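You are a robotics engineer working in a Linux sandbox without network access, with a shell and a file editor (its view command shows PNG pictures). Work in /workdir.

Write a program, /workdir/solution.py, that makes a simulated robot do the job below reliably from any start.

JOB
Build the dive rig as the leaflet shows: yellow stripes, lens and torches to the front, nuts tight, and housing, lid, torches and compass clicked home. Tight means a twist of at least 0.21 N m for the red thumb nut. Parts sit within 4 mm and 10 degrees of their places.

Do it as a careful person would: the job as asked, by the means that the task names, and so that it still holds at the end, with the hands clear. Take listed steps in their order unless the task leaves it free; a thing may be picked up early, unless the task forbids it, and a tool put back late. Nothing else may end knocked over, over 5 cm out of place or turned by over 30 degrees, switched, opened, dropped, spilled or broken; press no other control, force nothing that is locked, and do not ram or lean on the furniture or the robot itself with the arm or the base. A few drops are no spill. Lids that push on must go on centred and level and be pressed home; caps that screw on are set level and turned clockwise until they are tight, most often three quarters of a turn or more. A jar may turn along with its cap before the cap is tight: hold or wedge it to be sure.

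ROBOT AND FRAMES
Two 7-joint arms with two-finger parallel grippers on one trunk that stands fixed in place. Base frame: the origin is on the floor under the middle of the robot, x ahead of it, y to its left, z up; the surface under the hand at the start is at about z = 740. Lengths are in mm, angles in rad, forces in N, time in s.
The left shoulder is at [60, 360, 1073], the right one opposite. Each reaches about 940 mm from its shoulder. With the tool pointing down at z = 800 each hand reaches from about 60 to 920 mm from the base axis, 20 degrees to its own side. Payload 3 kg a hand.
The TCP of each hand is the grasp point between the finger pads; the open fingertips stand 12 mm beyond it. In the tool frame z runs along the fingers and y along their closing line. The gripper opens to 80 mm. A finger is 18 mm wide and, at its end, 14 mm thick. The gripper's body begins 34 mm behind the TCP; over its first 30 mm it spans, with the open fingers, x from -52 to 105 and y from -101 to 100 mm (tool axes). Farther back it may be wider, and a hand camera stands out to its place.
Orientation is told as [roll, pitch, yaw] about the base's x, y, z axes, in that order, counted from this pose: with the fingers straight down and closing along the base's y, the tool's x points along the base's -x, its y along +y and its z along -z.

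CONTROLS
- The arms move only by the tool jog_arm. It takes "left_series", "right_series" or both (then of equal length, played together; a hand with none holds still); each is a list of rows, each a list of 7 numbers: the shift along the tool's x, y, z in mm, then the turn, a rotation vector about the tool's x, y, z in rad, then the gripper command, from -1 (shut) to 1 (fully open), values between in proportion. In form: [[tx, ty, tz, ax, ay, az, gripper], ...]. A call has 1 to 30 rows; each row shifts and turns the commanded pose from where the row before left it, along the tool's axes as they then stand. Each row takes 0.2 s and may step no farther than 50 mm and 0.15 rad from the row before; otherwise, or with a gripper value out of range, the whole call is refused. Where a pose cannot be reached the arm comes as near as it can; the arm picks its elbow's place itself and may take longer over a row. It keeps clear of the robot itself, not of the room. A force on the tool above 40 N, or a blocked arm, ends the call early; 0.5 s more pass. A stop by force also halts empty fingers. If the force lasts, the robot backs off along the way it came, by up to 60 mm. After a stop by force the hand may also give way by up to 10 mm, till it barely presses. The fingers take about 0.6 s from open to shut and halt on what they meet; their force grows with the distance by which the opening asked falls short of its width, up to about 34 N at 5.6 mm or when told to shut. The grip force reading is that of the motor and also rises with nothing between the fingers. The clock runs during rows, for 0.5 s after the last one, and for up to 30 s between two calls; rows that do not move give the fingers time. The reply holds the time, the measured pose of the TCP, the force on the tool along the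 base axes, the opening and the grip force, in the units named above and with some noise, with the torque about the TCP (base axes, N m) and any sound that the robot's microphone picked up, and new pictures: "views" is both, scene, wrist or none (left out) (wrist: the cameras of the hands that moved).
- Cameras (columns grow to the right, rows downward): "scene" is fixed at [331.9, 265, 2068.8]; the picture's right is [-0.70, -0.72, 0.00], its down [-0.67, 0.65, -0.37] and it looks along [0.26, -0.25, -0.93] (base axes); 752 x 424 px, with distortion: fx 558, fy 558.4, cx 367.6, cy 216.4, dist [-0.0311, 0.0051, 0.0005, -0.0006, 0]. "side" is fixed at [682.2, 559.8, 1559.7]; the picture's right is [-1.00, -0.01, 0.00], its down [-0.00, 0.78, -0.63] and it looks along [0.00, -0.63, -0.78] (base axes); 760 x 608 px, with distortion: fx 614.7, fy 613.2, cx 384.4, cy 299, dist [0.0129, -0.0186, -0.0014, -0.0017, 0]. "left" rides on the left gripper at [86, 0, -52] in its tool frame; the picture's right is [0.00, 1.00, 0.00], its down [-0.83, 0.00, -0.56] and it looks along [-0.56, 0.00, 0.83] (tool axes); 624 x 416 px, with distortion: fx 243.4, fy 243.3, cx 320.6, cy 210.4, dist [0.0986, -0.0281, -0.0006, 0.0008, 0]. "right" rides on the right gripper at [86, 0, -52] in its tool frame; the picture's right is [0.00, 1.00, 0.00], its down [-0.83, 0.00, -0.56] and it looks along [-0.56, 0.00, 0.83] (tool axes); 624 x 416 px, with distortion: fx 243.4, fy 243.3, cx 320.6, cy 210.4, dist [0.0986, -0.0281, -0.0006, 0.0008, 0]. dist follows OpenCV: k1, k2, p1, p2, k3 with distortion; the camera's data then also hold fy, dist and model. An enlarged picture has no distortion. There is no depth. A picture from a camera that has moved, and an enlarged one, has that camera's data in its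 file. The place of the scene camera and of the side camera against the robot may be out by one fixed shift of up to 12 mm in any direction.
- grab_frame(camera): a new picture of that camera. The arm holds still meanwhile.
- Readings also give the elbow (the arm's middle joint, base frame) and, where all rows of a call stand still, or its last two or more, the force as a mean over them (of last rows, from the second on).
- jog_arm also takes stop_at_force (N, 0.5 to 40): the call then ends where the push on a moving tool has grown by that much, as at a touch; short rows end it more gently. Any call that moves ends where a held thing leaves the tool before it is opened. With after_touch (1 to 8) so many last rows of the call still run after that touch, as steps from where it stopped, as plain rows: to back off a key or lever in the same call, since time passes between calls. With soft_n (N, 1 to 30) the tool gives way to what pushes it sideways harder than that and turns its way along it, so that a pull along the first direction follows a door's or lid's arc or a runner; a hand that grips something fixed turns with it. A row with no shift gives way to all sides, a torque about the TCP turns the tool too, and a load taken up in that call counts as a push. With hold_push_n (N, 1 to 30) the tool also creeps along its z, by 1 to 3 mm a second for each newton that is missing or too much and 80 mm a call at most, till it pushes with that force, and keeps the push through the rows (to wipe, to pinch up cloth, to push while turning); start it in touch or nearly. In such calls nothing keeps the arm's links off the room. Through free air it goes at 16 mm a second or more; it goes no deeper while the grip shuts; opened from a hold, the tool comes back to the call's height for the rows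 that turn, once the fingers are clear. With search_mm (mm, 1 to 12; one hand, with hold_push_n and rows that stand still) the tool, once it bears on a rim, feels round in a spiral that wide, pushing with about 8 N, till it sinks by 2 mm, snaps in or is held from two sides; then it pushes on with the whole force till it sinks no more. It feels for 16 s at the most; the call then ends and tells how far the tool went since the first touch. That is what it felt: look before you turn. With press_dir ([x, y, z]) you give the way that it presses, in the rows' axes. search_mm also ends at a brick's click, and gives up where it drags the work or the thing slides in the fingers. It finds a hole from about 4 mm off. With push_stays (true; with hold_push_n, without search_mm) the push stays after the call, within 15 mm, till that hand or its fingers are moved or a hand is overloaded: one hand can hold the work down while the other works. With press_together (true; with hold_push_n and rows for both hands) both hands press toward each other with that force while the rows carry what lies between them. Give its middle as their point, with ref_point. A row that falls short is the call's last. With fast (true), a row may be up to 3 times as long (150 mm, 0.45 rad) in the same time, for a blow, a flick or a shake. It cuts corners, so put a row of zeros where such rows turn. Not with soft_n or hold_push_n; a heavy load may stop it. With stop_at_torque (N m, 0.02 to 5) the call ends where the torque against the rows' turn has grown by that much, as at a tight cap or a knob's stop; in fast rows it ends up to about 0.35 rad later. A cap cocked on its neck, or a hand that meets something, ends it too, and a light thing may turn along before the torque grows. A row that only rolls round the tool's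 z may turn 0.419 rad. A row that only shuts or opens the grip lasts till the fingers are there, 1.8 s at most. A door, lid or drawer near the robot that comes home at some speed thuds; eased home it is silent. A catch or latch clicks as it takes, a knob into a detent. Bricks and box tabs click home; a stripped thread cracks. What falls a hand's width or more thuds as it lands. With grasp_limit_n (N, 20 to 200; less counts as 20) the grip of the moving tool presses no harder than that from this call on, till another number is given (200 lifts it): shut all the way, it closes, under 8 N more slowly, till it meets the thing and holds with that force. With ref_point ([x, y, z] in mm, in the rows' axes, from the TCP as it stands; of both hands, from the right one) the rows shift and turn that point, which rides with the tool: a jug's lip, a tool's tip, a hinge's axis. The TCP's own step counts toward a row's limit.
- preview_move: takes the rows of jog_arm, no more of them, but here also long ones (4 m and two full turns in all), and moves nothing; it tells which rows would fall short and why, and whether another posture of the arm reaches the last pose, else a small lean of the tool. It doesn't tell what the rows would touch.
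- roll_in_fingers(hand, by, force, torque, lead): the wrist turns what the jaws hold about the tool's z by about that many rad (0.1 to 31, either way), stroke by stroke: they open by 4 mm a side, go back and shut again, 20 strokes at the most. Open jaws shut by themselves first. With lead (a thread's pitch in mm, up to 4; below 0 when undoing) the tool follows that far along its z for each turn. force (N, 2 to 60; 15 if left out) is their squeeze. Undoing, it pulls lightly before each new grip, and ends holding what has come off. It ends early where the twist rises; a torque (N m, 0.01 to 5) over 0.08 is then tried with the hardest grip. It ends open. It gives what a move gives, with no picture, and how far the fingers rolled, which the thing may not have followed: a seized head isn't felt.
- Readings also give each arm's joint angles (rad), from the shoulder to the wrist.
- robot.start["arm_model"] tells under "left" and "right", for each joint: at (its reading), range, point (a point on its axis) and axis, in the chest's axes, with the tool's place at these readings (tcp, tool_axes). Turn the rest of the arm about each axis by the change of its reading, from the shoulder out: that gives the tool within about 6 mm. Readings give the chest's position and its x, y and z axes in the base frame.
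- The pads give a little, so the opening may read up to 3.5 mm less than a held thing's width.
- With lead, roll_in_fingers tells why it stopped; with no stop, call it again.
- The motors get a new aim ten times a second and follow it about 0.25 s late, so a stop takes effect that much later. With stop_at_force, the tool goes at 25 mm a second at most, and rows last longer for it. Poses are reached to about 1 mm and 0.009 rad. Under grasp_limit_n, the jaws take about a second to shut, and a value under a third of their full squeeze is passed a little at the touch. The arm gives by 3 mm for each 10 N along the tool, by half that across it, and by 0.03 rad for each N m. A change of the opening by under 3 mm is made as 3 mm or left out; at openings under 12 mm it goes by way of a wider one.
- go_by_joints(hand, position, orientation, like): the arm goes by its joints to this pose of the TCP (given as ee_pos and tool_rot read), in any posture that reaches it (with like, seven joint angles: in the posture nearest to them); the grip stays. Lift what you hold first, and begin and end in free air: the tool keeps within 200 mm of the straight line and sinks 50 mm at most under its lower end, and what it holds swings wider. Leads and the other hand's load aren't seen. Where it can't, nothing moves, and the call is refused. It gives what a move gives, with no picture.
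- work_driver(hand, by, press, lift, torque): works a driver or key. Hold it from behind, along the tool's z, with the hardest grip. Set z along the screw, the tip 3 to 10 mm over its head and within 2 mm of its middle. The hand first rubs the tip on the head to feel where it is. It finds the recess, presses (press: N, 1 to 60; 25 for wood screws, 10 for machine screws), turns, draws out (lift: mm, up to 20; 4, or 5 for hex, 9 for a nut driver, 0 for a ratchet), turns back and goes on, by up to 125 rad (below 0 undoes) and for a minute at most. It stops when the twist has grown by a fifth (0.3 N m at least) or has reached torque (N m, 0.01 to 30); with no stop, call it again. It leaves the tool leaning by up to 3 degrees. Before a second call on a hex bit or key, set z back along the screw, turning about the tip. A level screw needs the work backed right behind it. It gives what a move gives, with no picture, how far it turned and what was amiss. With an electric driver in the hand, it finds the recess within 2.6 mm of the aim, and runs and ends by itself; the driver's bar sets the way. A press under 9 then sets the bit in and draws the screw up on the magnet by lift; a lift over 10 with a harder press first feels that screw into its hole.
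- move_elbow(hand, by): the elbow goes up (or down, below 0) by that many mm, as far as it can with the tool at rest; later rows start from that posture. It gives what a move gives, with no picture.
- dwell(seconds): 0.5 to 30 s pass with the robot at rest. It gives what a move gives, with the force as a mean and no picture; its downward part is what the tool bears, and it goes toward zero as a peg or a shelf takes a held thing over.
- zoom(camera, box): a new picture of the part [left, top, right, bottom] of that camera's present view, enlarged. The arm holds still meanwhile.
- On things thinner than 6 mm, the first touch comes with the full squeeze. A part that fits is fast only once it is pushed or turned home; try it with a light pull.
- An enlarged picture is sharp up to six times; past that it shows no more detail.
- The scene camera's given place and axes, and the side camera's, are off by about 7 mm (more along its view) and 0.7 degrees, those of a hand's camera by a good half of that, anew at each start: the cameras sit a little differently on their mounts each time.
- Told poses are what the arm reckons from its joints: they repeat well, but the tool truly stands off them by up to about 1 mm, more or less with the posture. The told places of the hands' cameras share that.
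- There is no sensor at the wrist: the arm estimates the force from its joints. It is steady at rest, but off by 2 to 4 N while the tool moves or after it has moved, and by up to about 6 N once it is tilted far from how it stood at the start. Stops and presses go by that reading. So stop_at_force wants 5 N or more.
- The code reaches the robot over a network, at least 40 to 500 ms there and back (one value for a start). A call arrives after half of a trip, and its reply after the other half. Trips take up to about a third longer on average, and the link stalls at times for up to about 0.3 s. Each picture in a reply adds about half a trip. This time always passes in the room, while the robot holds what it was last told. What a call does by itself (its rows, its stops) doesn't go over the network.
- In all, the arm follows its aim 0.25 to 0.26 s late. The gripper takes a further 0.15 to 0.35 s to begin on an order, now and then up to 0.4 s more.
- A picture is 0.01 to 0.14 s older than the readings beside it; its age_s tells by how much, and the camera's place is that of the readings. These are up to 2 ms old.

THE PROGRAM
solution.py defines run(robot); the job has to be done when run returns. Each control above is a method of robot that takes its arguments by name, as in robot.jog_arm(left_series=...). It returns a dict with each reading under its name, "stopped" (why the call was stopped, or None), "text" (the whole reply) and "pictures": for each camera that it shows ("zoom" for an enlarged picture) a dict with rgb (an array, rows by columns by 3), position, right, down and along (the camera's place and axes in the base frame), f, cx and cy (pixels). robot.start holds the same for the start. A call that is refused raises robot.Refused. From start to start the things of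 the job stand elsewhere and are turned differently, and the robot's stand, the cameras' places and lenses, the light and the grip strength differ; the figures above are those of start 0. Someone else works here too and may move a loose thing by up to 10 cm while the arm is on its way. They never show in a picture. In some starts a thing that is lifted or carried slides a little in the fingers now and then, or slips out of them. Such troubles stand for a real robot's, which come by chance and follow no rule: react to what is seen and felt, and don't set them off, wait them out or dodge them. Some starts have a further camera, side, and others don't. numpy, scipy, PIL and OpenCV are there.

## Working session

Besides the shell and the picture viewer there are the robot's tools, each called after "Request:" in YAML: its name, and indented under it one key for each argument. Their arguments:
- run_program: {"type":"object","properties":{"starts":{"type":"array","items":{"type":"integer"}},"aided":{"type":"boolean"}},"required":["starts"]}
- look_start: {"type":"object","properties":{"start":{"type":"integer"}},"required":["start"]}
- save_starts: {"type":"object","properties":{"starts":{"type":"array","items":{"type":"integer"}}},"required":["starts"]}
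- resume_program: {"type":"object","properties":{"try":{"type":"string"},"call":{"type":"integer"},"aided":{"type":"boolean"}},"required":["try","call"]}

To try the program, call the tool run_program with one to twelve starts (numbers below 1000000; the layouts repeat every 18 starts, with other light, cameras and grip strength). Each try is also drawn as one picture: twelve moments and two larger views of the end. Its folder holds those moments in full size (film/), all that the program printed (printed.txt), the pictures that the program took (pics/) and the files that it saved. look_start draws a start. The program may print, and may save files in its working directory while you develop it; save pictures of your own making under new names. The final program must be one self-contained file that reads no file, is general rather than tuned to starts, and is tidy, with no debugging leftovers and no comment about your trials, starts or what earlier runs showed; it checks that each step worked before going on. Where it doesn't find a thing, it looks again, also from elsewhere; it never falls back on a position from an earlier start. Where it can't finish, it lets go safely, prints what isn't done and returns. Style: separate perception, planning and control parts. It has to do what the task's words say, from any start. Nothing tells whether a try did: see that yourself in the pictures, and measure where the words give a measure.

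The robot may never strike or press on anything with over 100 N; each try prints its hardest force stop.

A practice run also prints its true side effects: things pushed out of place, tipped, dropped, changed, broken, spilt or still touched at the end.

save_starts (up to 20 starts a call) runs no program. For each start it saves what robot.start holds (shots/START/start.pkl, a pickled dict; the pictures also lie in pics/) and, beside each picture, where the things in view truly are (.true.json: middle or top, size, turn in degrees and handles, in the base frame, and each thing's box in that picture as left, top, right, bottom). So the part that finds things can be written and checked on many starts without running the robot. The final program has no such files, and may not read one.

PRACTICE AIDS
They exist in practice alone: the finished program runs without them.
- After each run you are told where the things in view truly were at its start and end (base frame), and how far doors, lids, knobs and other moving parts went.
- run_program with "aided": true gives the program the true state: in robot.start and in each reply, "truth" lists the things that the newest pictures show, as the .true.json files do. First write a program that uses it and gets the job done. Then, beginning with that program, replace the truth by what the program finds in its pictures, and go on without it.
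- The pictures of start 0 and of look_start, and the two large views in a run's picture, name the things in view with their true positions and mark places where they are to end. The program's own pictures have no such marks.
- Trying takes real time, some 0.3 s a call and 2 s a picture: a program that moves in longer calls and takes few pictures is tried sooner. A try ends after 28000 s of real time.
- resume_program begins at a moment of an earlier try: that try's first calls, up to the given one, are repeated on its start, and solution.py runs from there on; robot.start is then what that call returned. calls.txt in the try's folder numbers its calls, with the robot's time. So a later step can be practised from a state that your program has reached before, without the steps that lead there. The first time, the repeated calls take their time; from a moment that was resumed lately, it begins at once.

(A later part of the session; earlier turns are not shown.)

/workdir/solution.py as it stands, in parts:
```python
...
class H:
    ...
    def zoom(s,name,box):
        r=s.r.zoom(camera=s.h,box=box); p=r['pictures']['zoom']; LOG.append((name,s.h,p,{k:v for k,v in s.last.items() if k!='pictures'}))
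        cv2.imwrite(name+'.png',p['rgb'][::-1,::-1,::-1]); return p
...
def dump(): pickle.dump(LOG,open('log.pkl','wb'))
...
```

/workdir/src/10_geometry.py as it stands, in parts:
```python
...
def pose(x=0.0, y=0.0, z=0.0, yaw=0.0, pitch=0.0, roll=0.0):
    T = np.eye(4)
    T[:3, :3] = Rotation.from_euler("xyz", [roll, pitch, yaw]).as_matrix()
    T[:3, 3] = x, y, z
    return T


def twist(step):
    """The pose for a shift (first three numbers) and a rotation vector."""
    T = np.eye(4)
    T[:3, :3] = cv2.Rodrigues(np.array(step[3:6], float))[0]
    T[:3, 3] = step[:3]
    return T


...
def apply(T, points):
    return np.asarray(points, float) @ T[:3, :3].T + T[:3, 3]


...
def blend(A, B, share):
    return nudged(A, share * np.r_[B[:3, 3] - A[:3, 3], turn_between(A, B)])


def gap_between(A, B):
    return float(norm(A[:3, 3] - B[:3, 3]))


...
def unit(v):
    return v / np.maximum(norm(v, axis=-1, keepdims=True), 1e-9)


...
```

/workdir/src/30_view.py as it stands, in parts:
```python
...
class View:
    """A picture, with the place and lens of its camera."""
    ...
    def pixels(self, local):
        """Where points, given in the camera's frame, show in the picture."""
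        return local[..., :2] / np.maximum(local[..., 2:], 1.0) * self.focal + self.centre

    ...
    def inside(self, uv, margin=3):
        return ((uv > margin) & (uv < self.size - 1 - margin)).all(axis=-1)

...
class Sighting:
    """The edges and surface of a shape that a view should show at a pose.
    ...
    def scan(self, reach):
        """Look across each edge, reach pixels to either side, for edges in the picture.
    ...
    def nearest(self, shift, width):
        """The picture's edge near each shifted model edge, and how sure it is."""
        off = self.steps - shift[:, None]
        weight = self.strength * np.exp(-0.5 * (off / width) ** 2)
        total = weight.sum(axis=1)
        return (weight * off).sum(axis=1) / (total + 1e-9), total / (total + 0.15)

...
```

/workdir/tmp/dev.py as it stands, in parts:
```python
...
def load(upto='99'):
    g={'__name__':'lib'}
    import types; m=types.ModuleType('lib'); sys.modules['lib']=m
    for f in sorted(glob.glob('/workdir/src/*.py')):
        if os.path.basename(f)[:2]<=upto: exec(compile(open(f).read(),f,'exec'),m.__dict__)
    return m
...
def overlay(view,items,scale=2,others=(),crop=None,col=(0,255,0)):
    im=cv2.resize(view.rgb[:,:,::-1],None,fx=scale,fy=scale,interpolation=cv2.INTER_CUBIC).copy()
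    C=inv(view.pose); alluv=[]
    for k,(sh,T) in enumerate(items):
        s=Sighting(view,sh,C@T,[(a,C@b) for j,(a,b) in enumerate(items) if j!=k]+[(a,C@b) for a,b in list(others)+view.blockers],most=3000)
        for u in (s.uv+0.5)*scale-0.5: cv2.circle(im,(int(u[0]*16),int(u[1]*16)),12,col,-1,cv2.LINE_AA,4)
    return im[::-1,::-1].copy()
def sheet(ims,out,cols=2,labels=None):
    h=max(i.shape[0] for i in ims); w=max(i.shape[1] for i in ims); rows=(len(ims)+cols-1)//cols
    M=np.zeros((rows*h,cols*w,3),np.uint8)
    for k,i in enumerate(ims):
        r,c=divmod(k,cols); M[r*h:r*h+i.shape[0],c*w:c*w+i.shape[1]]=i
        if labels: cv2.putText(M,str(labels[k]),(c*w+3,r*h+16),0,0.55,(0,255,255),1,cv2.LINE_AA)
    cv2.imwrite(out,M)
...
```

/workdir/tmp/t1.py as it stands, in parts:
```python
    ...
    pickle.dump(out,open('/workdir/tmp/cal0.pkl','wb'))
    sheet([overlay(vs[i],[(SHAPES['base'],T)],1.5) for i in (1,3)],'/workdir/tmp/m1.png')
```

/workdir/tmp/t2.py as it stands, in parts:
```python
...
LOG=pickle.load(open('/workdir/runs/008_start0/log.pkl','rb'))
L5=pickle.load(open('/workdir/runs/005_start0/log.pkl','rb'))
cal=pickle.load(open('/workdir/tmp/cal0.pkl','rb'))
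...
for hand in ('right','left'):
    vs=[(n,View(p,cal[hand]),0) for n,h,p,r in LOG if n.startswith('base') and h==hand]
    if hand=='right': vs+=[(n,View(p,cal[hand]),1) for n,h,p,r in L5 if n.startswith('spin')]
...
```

```bash
cd /workdir/tmp; cat > t3.py <<'E'
from dev import *
LOG=pickle.load(open('/workdir/runs/008_start0/log.pkl','rb'))
cal=pickle.load(open('/workdir/tmp/cal0b.pkl','rb'))
ims=[]
for n,h,p,r in LOG:
    if n.startswith('base'):
        print(n,r[h+'_ee_pos'],r[h+'_tool_rot'],r[h+'_joint angles'],p['position'],p['age_s'],p['f'],r['stopped'])
        if n in('baseL5','baseL6'): ims.append(overlay(View(p,cal[h]),[(SHAPES['base'],pose(486.5,4.5,740,-pi/2-.003))],1.2))
sheet(ims,'m1.png')
E
python3 t3.py | cut -c1-220
```

```text
baseR0 [466.8, 60.6, 957.3] [-0.002, 0.0, -1.196] [0.799, 0.244, 0.003, 2.058, -0.002, 0.841, 2.0] [ 434.8  142.5 1009.4] 0.113 540.0 None
baseR1 [464.2, 17.6, 966.5] [0.001, 0.197, -0.6] [0.634, 0.169, 0.072, 2.131, 0.229, 0.904, 1.157] [ 403.4   60.1 1033.9] 0.128 540.7 None
baseR2 [424.6, 0.3, 957.7] [-0.002, 0.002, -0.002] [0.663, 0.054, 0.117, 2.321, -0.009, 0.77, 0.787] [ 338.4    1.2 1009.8] 0.113 541.3 None
baseR3 [376.7, -0.3, 929.8] [0.006, -0.3, -0.005] [0.703, -0.023, 0.159, 2.562, -0.52, 0.456, 1.321] [2.79e+02 6.00e-01 9.54e+02] 0.099 539.6 None
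baseR4 [466.2, -16.7, 966.7] [0.004, 0.208, 0.6] [0.599, 0.187, 0.099, 2.075, 0.005, 1.086, 0.096] [ 405.4  -57.6 1035.1] 0.117 540.2 None
baseR5 [466.6, -61.4, 956.8] [-0.007, -0.004, 1.204] [0.531, 0.03, 0.103, 2.356, -0.01, 0.749, -0.562] [ 435.4 -141.5 1008.4] 0.102 539.6 None
baseR6 [527.7, -52.3, 957.3] [0.004, -0.002, 2.199] [0.447, 0.18, 0.138, 2.152, -0.033, 0.815, -1.595] [ 579.2 -121.6 1009.2] 0.128 539.2 None
baseR7 [555.6, -9.4, 957.1] [0.003, 0.005, 3.0] [0.44, 0.309, 0.188, 1.972, -0.082, 0.867, -2.33] [ 641.1  -20.5 1009.3] 0.123 541.8 None
baseL0 [485.2, 63.4, 958.5] [-0.007, -0.005, -1.502] [0.511, 0.068, 0.096, 2.3, 0.002, 0.775, -0.897] [ 479.   150.3 1010. ] 0.112 540.0 None
baseL1 [470.1, 21.7, 966.3] [0.0, 0.203, -0.794] [0.595, 0.183, 0.103, 2.08, -0.044, 1.079, -0.072] [ 417.8   75.1 1034.5] 0.096 539.3 None
baseL2 [424.5, 0.2, 956.9] [0.002, -0.007, 0.002] [0.668, 0.052, 0.112, 2.328, -0.017, 0.757, 0.794] [3.3750e+02 2.0000e-01 1.0087e+03] 0.124 539.3 None
baseL3 [375.9, 0.3, 929.8] [-0.003, -0.3, -0.002] [0.707, -0.024, 0.157, 2.564, -0.524, 0.454, 1.319] [2.777e+02 7.000e-01 9.542e+02] 0.1 540.9 None
baseL4 [466.4, -17.2, 967.0] [0.005, 0.205, 0.604] [0.6, 0.176, 0.101, 2.119, 0.223, 0.918, 1.161] [ 404.8  -59.  1034.9] 0.124 540.9 None
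baseL5 [466.3, -60.7, 957.0] [-0.001, 0.0, 1.197] [0.759, 0.244, 0.045, 2.061, -0.016, 0.836, 2.011] [ 434.4 -140.9 1009. ] 0.099 539.8 None
baseL6 [520.6, -51.4, 957.1] [-0.004, 0.004, 2.065] [1.798, 1.723, -1.864, 1.826, 1.649, 1.887, 2.072] [ 560.8 -127.5 1009.5] 0.109 534.1 None
baseL7 [520.4, -51.5, 957.1] [-0.002, 0.004, 2.065] [1.822, 1.628, -1.801, 1.824, 1.571, 1.805, 2.07] [ 560.9 -127.4 1009.2] 0.121 534.1 None
```

```bash
cd /workdir/tmp; sed -i "s/if n.startswith('base') and h==hand\]/if n.startswith('base') and h==hand and n not in('baseL6','baseL7')]/" t2.py; python3 t2.py | tail -18
```

```text
baseL0 [ 0.516 -0.074 -0.173  0.007 -0.006 -0.006] 0.8 687
baseL1 [ 0.331  0.438 -0.354  0.01  -0.003 -0.007] 0.79 683
baseL2 [ 0.902 -0.23   0.268  0.003  0.006 -0.008] 0.76 683
baseL3 [ 1.432e+00 -1.319e+00  1.000e-02  1.000e-03  5.000e-03 -8.000e-03] 0.77 690
baseL4 [ 0.406  0.17  -0.482 -0.003  0.    -0.009] 0.77 680
baseL5 [ 0.768 -0.025 -0.204 -0.004 -0.003 -0.008] 0.83 681
left [ 4.4588e+00  1.7499e+00  8.1307e+00  2.5000e-03 -7.3000e-03  5.5000e-03
  8.0810e-01  4.0800e-02 -1.1500e-02  0.0000e+00  0.0000e+00  0.0000e+00
  2.0000e-04  0.0000e+00]
[[ 0.07 -0.19  0.04  0.52 -0.39 -0.08]
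 [-0.02  0.68 -0.02 -1.15  0.26 -0.01]
 [ 0.01 -0.17  0.47  0.23 -0.28  0.03]]
left [ 4.11290e+00  2.48280e+00  2.53429e+01  2.70000e-03 -7.30000e-03
  5.50000e-03  8.72800e-01 -2.61100e-01 -1.16000e-02  0.00000e+00
 -0.00000e+00 -0.00000e+00  4.92690e+00 -7.11000e-02]
[[ 0.01  0.08  0.08 -0.09 -0.09 -0.01]
 [-0.07  0.55  0.02 -1.09  0.4  -0.07]
 [ 0.09 -0.26  0.44  0.07 -0.34 -0.02]]
```

```bash
cd /workdir; cat > tmp/t4.py <<'E'
from dev import *
L5=pickle.load(open('/workdir/runs/005_start0/log.pkl','rb'))
ims=[]
for n,h,p,r in L5:
    if n in('fing0','fing-1'):
        im=cv2.resize(p['rgb'][:,:,::-1],None,fx=1.5,fy=1.5,interpolation=cv2.INTER_CUBIC)
        im=(255*(im/255.)**.7).astype(np.uint8)
        for x in range(0,624,50): cv2.putText(im,str(x),(int(x*1.5),10),0,.35,(0,0,255)); cv2.line(im,(int(x*1.5),0),(int(x*1.5),20),(0,0,255))
        for y in range(0,416,50): cv2.putText(im,str(y),(0,int(y*1.5)),0,.35,(0,0,255)); cv2.line(im,(0,int(y*1.5)),(20,int(y*1.5)),(0,0,255))
        ims.append(im); print(p['f'],p['cx'],p['cy'])
sheet(ims,'/workdir/tmp/m1.png')
E
cd tmp; python3 t4.py
```

```text
491.5 313.4 11.6
491.5 313.4 11.6
```

View /workdir/tmp/m1.png

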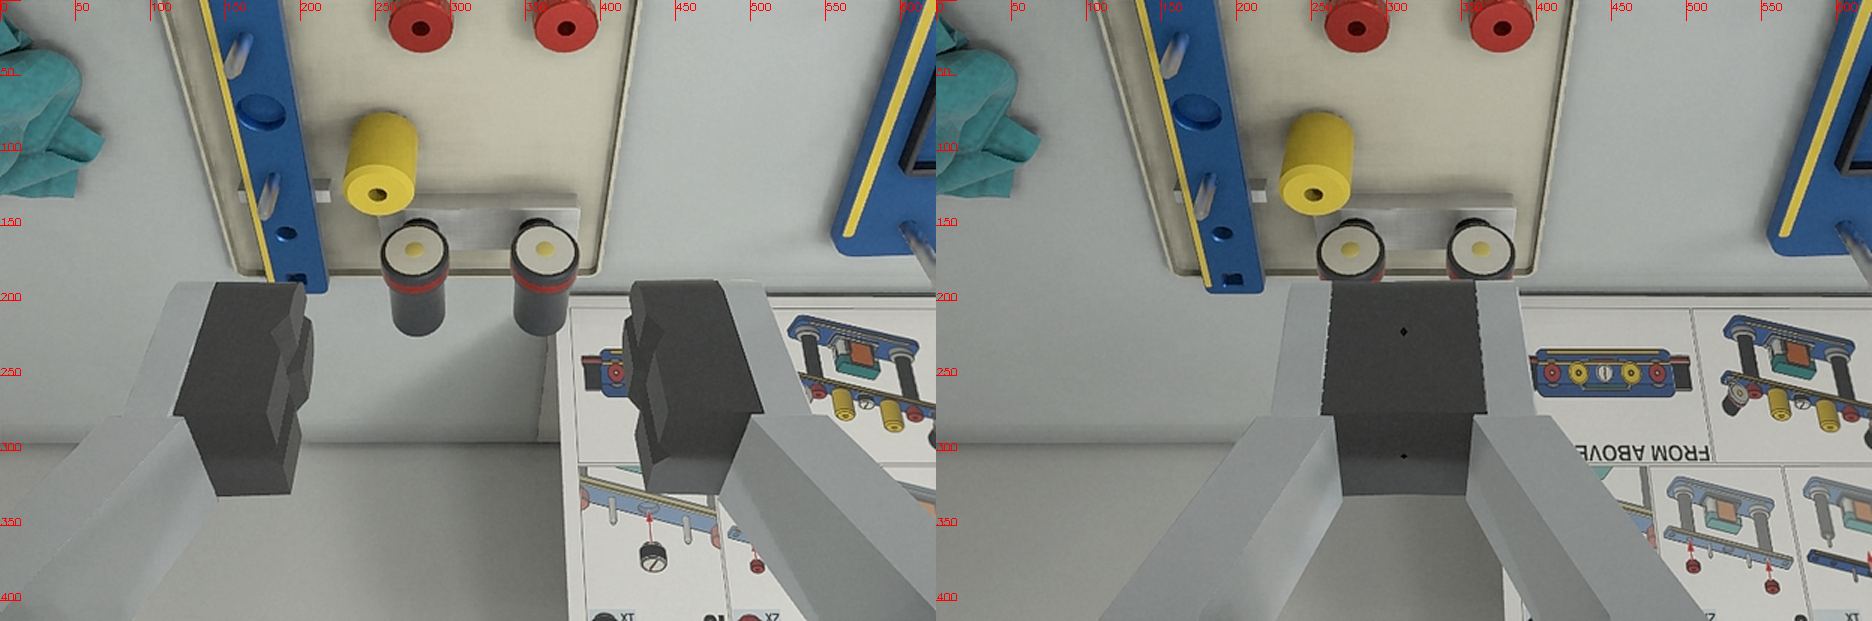

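```bash
cd /workdir; cat > tmp/t5.py <<'E'
from dev import *
from scipy.optimize import least_squares
L5=pickle.load(open('/workdir/runs/005_start0/log.pkl','rb'))
cal=pickle.load(open('/workdir/tmp/cal0b.pkl','rb'))
V={}
for n,h,p,r in L5:
    if n.startswith('fing'):
        v=View(p,cal[h]); tool=pose(*r['right_ee_pos'],*r['right_tool_rot'][::-1])@TOOL_DOWN
        V[n]=(v,inv(v.pose)@tool,r['right_width'])
        M=inv(tool)@v.told
print(M.round(4), Rotation.from_matrix(M[:3,:3]).as_euler('xyz'))
def tri(a,b):
    def res(P): return np.r_[V['fing0'][0].pixels(apply(V['fing0'][1],P+[0,20,0]))-np.array(a)/1.5,V['fing-1'][0].pixels(apply(V['fing-1'][1],P))-np.array(b)/1.5]
    return least_squares(res,np.array([9.,10,0])).x
pts=dict(A=tri((719,286),(538,286)),B=tri((764,413),(552,413)),D=tri((722,493),(531,494)),E=tri((812,416),(613,416)),E2=tri((936,540),(708,540)),F=tri((751,416),(538,416)),F2=tri((905,621),(680,621)),G2=tri((803,621),(595,621)))
for k,v in pts.items(): print(k,v.round(2))
# line fits
def edgepts(v,C,a,b,n=40,reach=5):
    P=a+np.linspace(.08,.92,n)[:,None]*(b-a); uv=v.pixels(apply(C,P)); t=unit(uv[-1]-uv[0]); nn=np.array([t[1],-t[0]])
    s=Sighting.__new__(Sighting); s.view=v; s.uv=uv; s.along=np.tile(t,(n,1)); s.across=np.tile(nn,(n,1)); s.sides=np.zeros((n,2),int); s.scan(reach)
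    off,w=s.nearest(np.zeros(n),2.5); ok=(w>.6)&v.inside(uv,6)
    return (uv+off[:,None]*nn)[ok]
L={'padouter':(pts['A'],pts['B']),'linkouter':(pts['E'],pts['E2']),'linkfar':(pts['D'],pts['G2']),'linknear':(pts['F'],pts['F2']),
   'tip':(pts['A']*[1,0,1]+[0,2,.5],pts['A']*[1,0,1]+[0,10,.5]),'farback':(pts['D']*[1,0,1]+[0,2,0],pts['D']*[1,0,1]+[0,9,0]),'nearback':(pts['B']*[1,0,1]+[0,2,0],pts['B']*[1,0,1]+[0,9,0])}
for name,(a,b) in L.items():
  for it in range(3):
    obs=[]
    for n,(v,C,w) in V.items():
        for sg in (1,-1):
            f=lambda P,w=w,sg=sg:(P+[0,w/2,0])*[1,sg,1]
            e=edgepts(v,C,f(a),f(b))
            if len(e)>8: obs.append((v,C,f,e,n,sg))
    flat=abs(unit(b-a)[1])>.99
    def ends(x): return (a+[0,0,x[0]],b+[0,0,x[0]]) if flat else (a+[x[0],x[1],0],b+[x[2],x[3],0])
    def res(x,sep=False):
        A,B=ends(x); o=[]
        for v,C,f,e,n,sg in obs:
            u=v.pixels(apply(C,[f(A),f(B)])); t=unit(u[1]-u[0]); o.append((e-u[0])@[t[1],-t[0]]*100/v.focal[0]*10)
        return o if sep else np.r_[np.concatenate(o),.05*x]
    r=least_squares(res,np.zeros(4),loss='soft_l1',f_scale=.5); rr=res(r.x,True); a,b=ends(r.x)
  print(name,a.round(2),b.round(2),' '.join('%s%+d:%.2f'%(o[4],o[5],x.mean()/10) for o,x in zip(obs,rr)))
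E
cd tmp; python3 t5.py
```

```text
[[-3.00000e-04 -8.26900e-01 -5.62300e-01  8.59027e+01]
 [ 1.00000e+00 -4.00000e-04  0.00000e+00  6.71600e-01]
 [-2.00000e-04 -5.62300e-01  8.26900e-01 -5.18283e+01]
 [ 0.00000e+00  0.00000e+00  0.00000e+00  1.00000e+00]] [-5.97213809e-01  2.32889528e-04  1.57107122e+00]
A [11.91  8.49  7.87]
B [12.32  8.67 -6.27]
D [-2.35  7.35 -6.98]
E [ 7.54 15.3  -4.09]
E2 [  8.14  21.74 -15.16]
F [12.4   7.32 -6.6 ]
F2 [  1.19  19.54 -18.82]
G2 [ -5.51  12.95 -16.82]
padouter [10.22  8.87  7.87] [13.53  8.38 -6.27] fing1+1:-0.19 fing0+1:0.27 fing-1+1:-0.06 fingz+1:0.02 fingz1+1:-0.09
linkouter [ 8.44 14.96 -4.09] [  6.62  22.88 -15.16] fing0-1:0.00 fing-1+1:0.00
linkfar [-4.3   7.46 -6.98] [ -4.76  12.89 -16.82] fing0+1:-0.03 fing-1+1:-0.01 fing-1-1:-0.33
linknear [ 8.95  8.56 -6.6 ] [  8.07  16.49 -18.82] fing0-1:-0.00 fing-1+1:-0.00
tip [11.91  2.    8.63] [11.91 10.    8.63] fing1+1:0.13 fing1-1:0.16 fing0+1:0.12 fing0-1:0.01 fing-1+1:0.07 fing-1-1:0.08 fingz+1:0.04 fingz-1:0.05 fingz1+1:0.04
farback [-2.35  2.   -7.09] [-2.35  9.   -7.09] fing1+1:0.04 fing1-1:0.03 fing0+1:-0.00 fing0-1:-0.01 fing-1+1:0.01 fing-1-1:0.01
nearback [12.32  2.   -6.17] [12.32  9.   -6.17] fing0+1:0.11 fing0-1:0.33 fing-1+1:-0.05 fing-1-1:0.24 fingz+1:0.00 fingz-1:0.03 fingz1+1:0.08
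```

```bash
cd /workdir; cat > tmp/t5.py <<'E'
from dev import *
from scipy.optimize import least_squares
Ms=[]
for s in range(18):
    d=pickle.load(open(f'/workdir/shots/{s}/start.pkl','rb'))
    for h in('left','right'):
        tool=pose(*d[h+'_ee_pos'],*d[h+'_tool_rot'][::-1])@TOOL_DOWN; M=inv(tool)@View(d['pictures'][h]).told
        Ms.append(np.r_[M[:3,3],Rotation.from_matrix(M[:3,:3]).as_euler('xyz'),d['pictures'][h]['f'],d['pictures'][h]['cx'],d['pictures'][h]['cy']])
Ms=np.array(Ms); print(Ms.mean(0).round(4),Ms.std(0).round(4))
E
cd tmp; python3 t5.py
```

```text
[ 8.65167e+01 -2.27000e-02 -5.19668e+01 -5.97500e-01  2.00000e-04
  1.57080e+00  2.43400e+02  3.20600e+02  2.10400e+02] [0.4779 0.4948 0.3097 0.0007 0.0008 0.0011 0.     0.     0.    ]
```

```bash
cd /workdir; cat > tmp/t6.py <<'E'
from dev import *
LOG=pickle.load(open('/workdir/runs/008_start0/log.pkl','rb'))
for hand in('right','left'):
    Ms=[]
    for n,h,p,r in LOG:
        if h==hand:
            tool=pose(*r[h+'_ee_pos'],*r[h+'_tool_rot'][::-1])@TOOL_DOWN; M=inv(tool)@View(p).told
            Ms.append(np.r_[M[:3,3],Rotation.from_matrix(M[:3,:3]).as_euler('xyz')])
    Ms=np.array(Ms); print(np.median(Ms,0).round(4),Ms.std(0).round(4)); print(Ms[:12,:3].round(1).T)
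for s in (0,1,2,3):
    d=pickle.load(open(f'/workdir/shots/{s}/start.pkl','rb'))
    for h in('left','right'):
        tool=pose(*d[h+'_ee_pos'],*d[h+'_tool_rot'][::-1])@TOOL_DOWN; M=inv(tool)@View(d['pictures'][h]).told
        print(s,h,M[:3,3].round(1),d[h+'_ee_pos'],d['arm_model'][h]['tcp'],d['chest position'])
E
cd tmp; python3 t6.py
```

```text
[ 8.61913e+01  1.60600e-01 -5.17710e+01 -5.96900e-01 -2.00000e-04
  1.57230e+00] [0.6042 0.5327 0.2275 0.0009 0.0008 0.0019]
[[ 86.2  85.9  87.9  85.9  86.3  86.2  85.8  85.8  86.2  86.5  87.1  86.2]
 [  0.8   0.5   0.1   0.8   0.6   0.7   0.8   0.   -0.7  -0.9   0.2   0.1]
 [-51.9 -51.7 -52.1 -51.6 -51.9 -52.  -51.8 -51.9 -52.1 -51.8 -52.3 -51.5]]
[ 86.5052   0.2581 -52.1574  -0.5973  -0.       1.5712] [0.4091 0.4589 0.3042 0.0009 0.0008 0.0019]
[[ 86.9  87.   86.6  86.6  86.7  86.3  86.3  86.2  87.   86.9  86.   85.5]
 [ -0.6   0.1   0.3   0.    0.8   0.4   0.5   0.2  -0.6   0.4   0.6   0.6]
 [-51.9 -51.7 -52.4 -52.3 -51.3 -52.  -52.1 -51.8 -51.8 -52.6 -52.  -52.5]]
0 left [ 86.9   0.3 -52.1] [557.0, 108.3, 1077.9] [556.9, 108.1, 5.0] [-0.0, -0.1, 1073.0]
0 right [ 85.8   0.6 -51.8] [557.9, -302.2, 997.0] [558.0, -302.4, -76.1] [-0.0, -0.1, 1073.0]
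1 left [ 86.5  -0.4 -52.3] [659.9, 203.1, 1071.2] [660.0, 203.1, -1.8] [0.1, 0.1, 1072.8]
1 right [ 87.2   0.5 -52. ] [532.1, -248.6, 1050.8] [532.1, -248.7, -22.1] [0.1, 0.1, 1072.8]
2 left [ 85.7   0.2 -52. ] [563.1, 218.5, 1084.7] [563.2, 218.2, 11.5] [0.0, -0.0, 1073.1]
2 right [ 85.9  -1.  -52. ] [480.6, -253.4, 1005.7] [480.6, -253.8, -67.1] [0.0, -0.0, 1073.1]
3 left [ 86.4  -0.5 -52.3] [545.9, 133.9, 1036.9] [546.0, 133.8, -36.1] [-0.1, -0.0, 1073.0]
3 right [ 87.2   0.  -51.7] [477.4, -290.8, 1057.5] [477.3, -291.0, -15.6] [-0.1, -0.0, 1073.0]
```

```bash
cd /workdir; cat > tmp/t5.py <<'E'
from dev import *
from scipy.optimize import least_squares
L5=pickle.load(open('/workdir/runs/005_start0/log.pkl','rb'))
cal=pickle.load(open('/workdir/tmp/cal0b.pkl','rb'))
MOUNT=pose(86.4,0,-52,pi/2,0,-0.5975)
V={n:(View(p),r['right_width']) for n,h,p,r in L5 if n.startswith('fing')}
def CC(c): return inv(twist([0,c[0],0,c[1],0,c[2]])@MOUNT@cal['right'])
def edgepts(v,C,a,b,n=40,reach=6,wd=2.5):
    P=a+np.linspace(.08,.92,n)[:,None]*(b-a); uv=v.pixels(apply(C,P)); t=unit(uv[-1]-uv[0]); nn=np.array([t[1],-t[0]])
    s=Sighting.__new__(Sighting); s.view=v; s.uv=uv; s.along=np.tile(t,(n,1)); s.across=np.tile(nn,(n,1)); s.sides=np.zeros((n,2),int); s.scan(reach)
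    off,w=s.nearest(np.zeros(n),wd); ok=(w>.5)&v.inside(uv,6)
    return (uv+off[:,None]*nn)[ok]
# picks: (y>0 at 40),(y>0 at 0),(y<0 at 40),(y<0 at 0)
picks=dict(A=[(719,286),(538,286),(217,286),(396,286)],B=[(764,413),(552,413),(174,415),(385,414)],D=[(722,493),(531,494),(217,495),(406,495)],
  E=[(812,416),(613,416),(122,417),(322,417)],F=[(751,416),(538,416),(185,417),(399,417)])
def res(x):
    C=CC(x[:3]); o=[]
    for k,(n,p) in enumerate(picks.items()):
        P=x[3+3*k:6+3*k]
        for (name,sg),uv in zip((('fing0',1),('fing-1',1),('fing0',-1),('fing-1',-1)),p):
            o.append(V[name][0].pixels(apply(C,(P+[0,V[name][1]/2,0])*[1,sg,1]))-(np.array(uv)+.5)/1.5+.5)
    return np.r_[np.ravel(o),x[1:3]*100]
r=least_squares(res,np.r_[0,0,0,[9,10,0]*5].astype(float)); c=r.x[:3]; pts=dict(zip(picks,r.x[3:].reshape(-1,3))); print(c,{k:v.round(2) for k,v in pts.items()},np.abs(r.fun).max())
def onx(name,uv,x):
    v,w=V[name]; T=inv(CC(c)); d=T[:3,:3]@np.r_[((np.array(uv)+.5)/1.5-.5-v.centre)/v.focal,1]; return T[:3,3]+d*(x-T[0,3])/d[0]-[0,w/2,0]
L={'padouter':(pts['A'],pts['B']),'linkouter':(pts['E'],onx('fing-1',(770,621),pts['E'][0]+1)),'linkfar':(pts['D'],onx('fing-1',(595,621),pts['D'][0]-1)),'linknear':(pts['F'],onx('fing-1',(680,621),pts['F'][0]+1)),
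   'tip':(pts['A']*[1,0,1]+[0,2,.5],pts['A']*[1,0,1]+[0,8,.5]),'farback':(pts['D']*[1,0,1]+[0,2,0],pts['D']*[1,0,1]+[0,7,0])}
for it in range(5):
    obs=[]
    for k,(name,(a,b)) in enumerate(L.items()):
      for n,(v,w) in V.items():
        for sg in (1,-1):
            f=lambda P,w=w,sg=sg:(P+[0,w/2,0])*[1,sg,1]
            e=edgepts(v,CC(c),f(a),f(b),reach=12,wd=(4 if it<2 else 2)*v.focal[0]/500)
            if len(e)>8: obs.append((k,v,f,e,n,sg))
    def ends(x):
        return [((a+[0,0,q[0]],b+[0,0,q[0]]) if abs(unit(b-a)[1])>.99 else (a+[q[0],q[1],0],b+[q[2],q[3],0])) for (a,b),q in zip(L.values(),x[3:].reshape(-1,4))]
    def res(x,sep=False):
        E=ends(x); o=[]; C=CC(c+x[:3])
        for k,v,f,e,n,sg in obs:
            u=v.pixels(apply(C,[f(E[k][0]),f(E[k][1])])); t=unit(u[1]-u[0]); o.append((e-u[0])@[t[1],-t[0]]*100/v.focal[0]*10)
        return o if sep else np.r_[np.concatenate(o),.1*x]
    r=least_squares(res,np.zeros(3+4*len(L)),loss='soft_l1',f_scale=.5); rr=res(r.x,True); L=dict(zip(L,ends(r.x))); c=c+r.x[:3]
print(c)
for k,(name,(a,b)) in enumerate(L.items()): print(name,a.round(2),b.round(2),' '.join('%s%+d:%.2f'%(o[4][4:],o[5],x.mean()/10) for o,x in zip(obs,rr) if o[0]==k))
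E
cd tmp; python3 t5.py
```

```text
[-0.12264703 -0.00058797  0.00174383] {'A': array([11.97,  7.89,  8.07]), 'B': array([12.52,  7.9 , -6.31]), 'D': array([-2.43,  6.58, -6.94]), 'E': array([ 8.07, 14.59, -4.27]), 'F': array([12.96,  6.51, -6.8 ])} 0.8417054019402599
[-0.04021979  0.00036274  0.00469127]
padouter [10.85  8.11  8.07] [11.81  8.03 -6.31] 1+1:-0.05 1-1:0.05 0+1:0.59 0-1:-0.47 -1+1:-0.03 -1-1:0.07 z+1:-0.00 z-1:0.00 z1+1:-0.18
linkouter [12.72 12.34 -4.27] [ 14.07  22.25 -21.18] 0+1:0.02 0-1:0.01 -1+1:0.01 -1-1:0.03
linkfar [-3.97  6.57 -6.94] [ -4.83  12.64 -17.45] 0+1:0.01 0-1:0.03 -1+1:0.03 -1-1:0.03
linknear [13.07  6.5  -6.8 ] [ 14.27  15.72 -22.6 ] 0+1:-0.02 0-1:-0.04 -1+1:-0.01 -1-1:-0.01
tip [11.97  2.    8.76] [11.97  8.    8.76] 1+1:0.02 1-1:0.05 0+1:0.04 0-1:-0.03 -1+1:0.06 -1-1:0.08 z+1:0.05 z-1:0.09 z1+1:-0.08
farback [-2.43  2.   -7.02] [-2.43  7.   -7.02] 1+1:-0.05 1-1:-0.01 0+1:-0.03 0-1:-0.02 -1+1:0.02 -1-1:-0.02
```

```bash
cd /workdir; cat > tmp/exp2.py <<'E'
import pickle
LOG=[]
MOUNT=pose(86.4,0,-52,pi/2,0,-0.5975)
def tool(x,y,z,yaw=0,pitch=0): return pose(x,y,z,yaw,pitch)@TOOL_DOWN
def meas(r,h): return pose(*r[h+'_ee_pos'],*r[h+'_tool_rot'][::-1])@TOOL_DOWN
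def rows(A,B,n,g):
    out=[]
    for i in range(n):
        D=inv(blend(A,B,i/n))@blend(A,B,(i+1)/n); out.append([*map(float,D[:3,3]),*map(float,Rotation.from_matrix(D[:3,:3]).as_rotvec()),g])
    return out+[[0]*6+[g]]*2
def run(robot):
    r=robot.start
    def keep(n,h,r,key): LOG.append((n,h,r['pictures'][key],{k:v for k,v in r.items() if k!='pictures'}))
    for k,(yl,yr,w) in enumerate(((340,-110,60),(110,-340,20))):
        T={'left':tool(600,yl,1080,0,.3),'right':tool(600,yr,1080,0,.3)}
        n=int(max(gap_between(meas(r,h),T[h]) for h in T)/40)+2
        r=robot.jog_arm(**{h+'_series':rows(meas(r,h),T[h],n,w/40-1) for h in T})
        for h in T:
            r=robot.zoom(camera=h,box=[135,235,505,415]); keep('fing%d'%k,h,r,'zoom')
        r=robot.jog_arm(**{h+'_series':[[0]*6+[1]]*3 for h in T},views='wrist')
        for h in T: keep('wide%d'%k,h,r,h)
        for h in T:
            r=robot.zoom(camera=h,box=[130,88,510,341]); keep('zoom%d'%k,h,r,'zoom')
    pickle.dump(LOG,open('log.pkl','wb'))
E
cat src/00*.py src/10*.py tmp/exp2.py > solution.py
```

```text
(no output)
```

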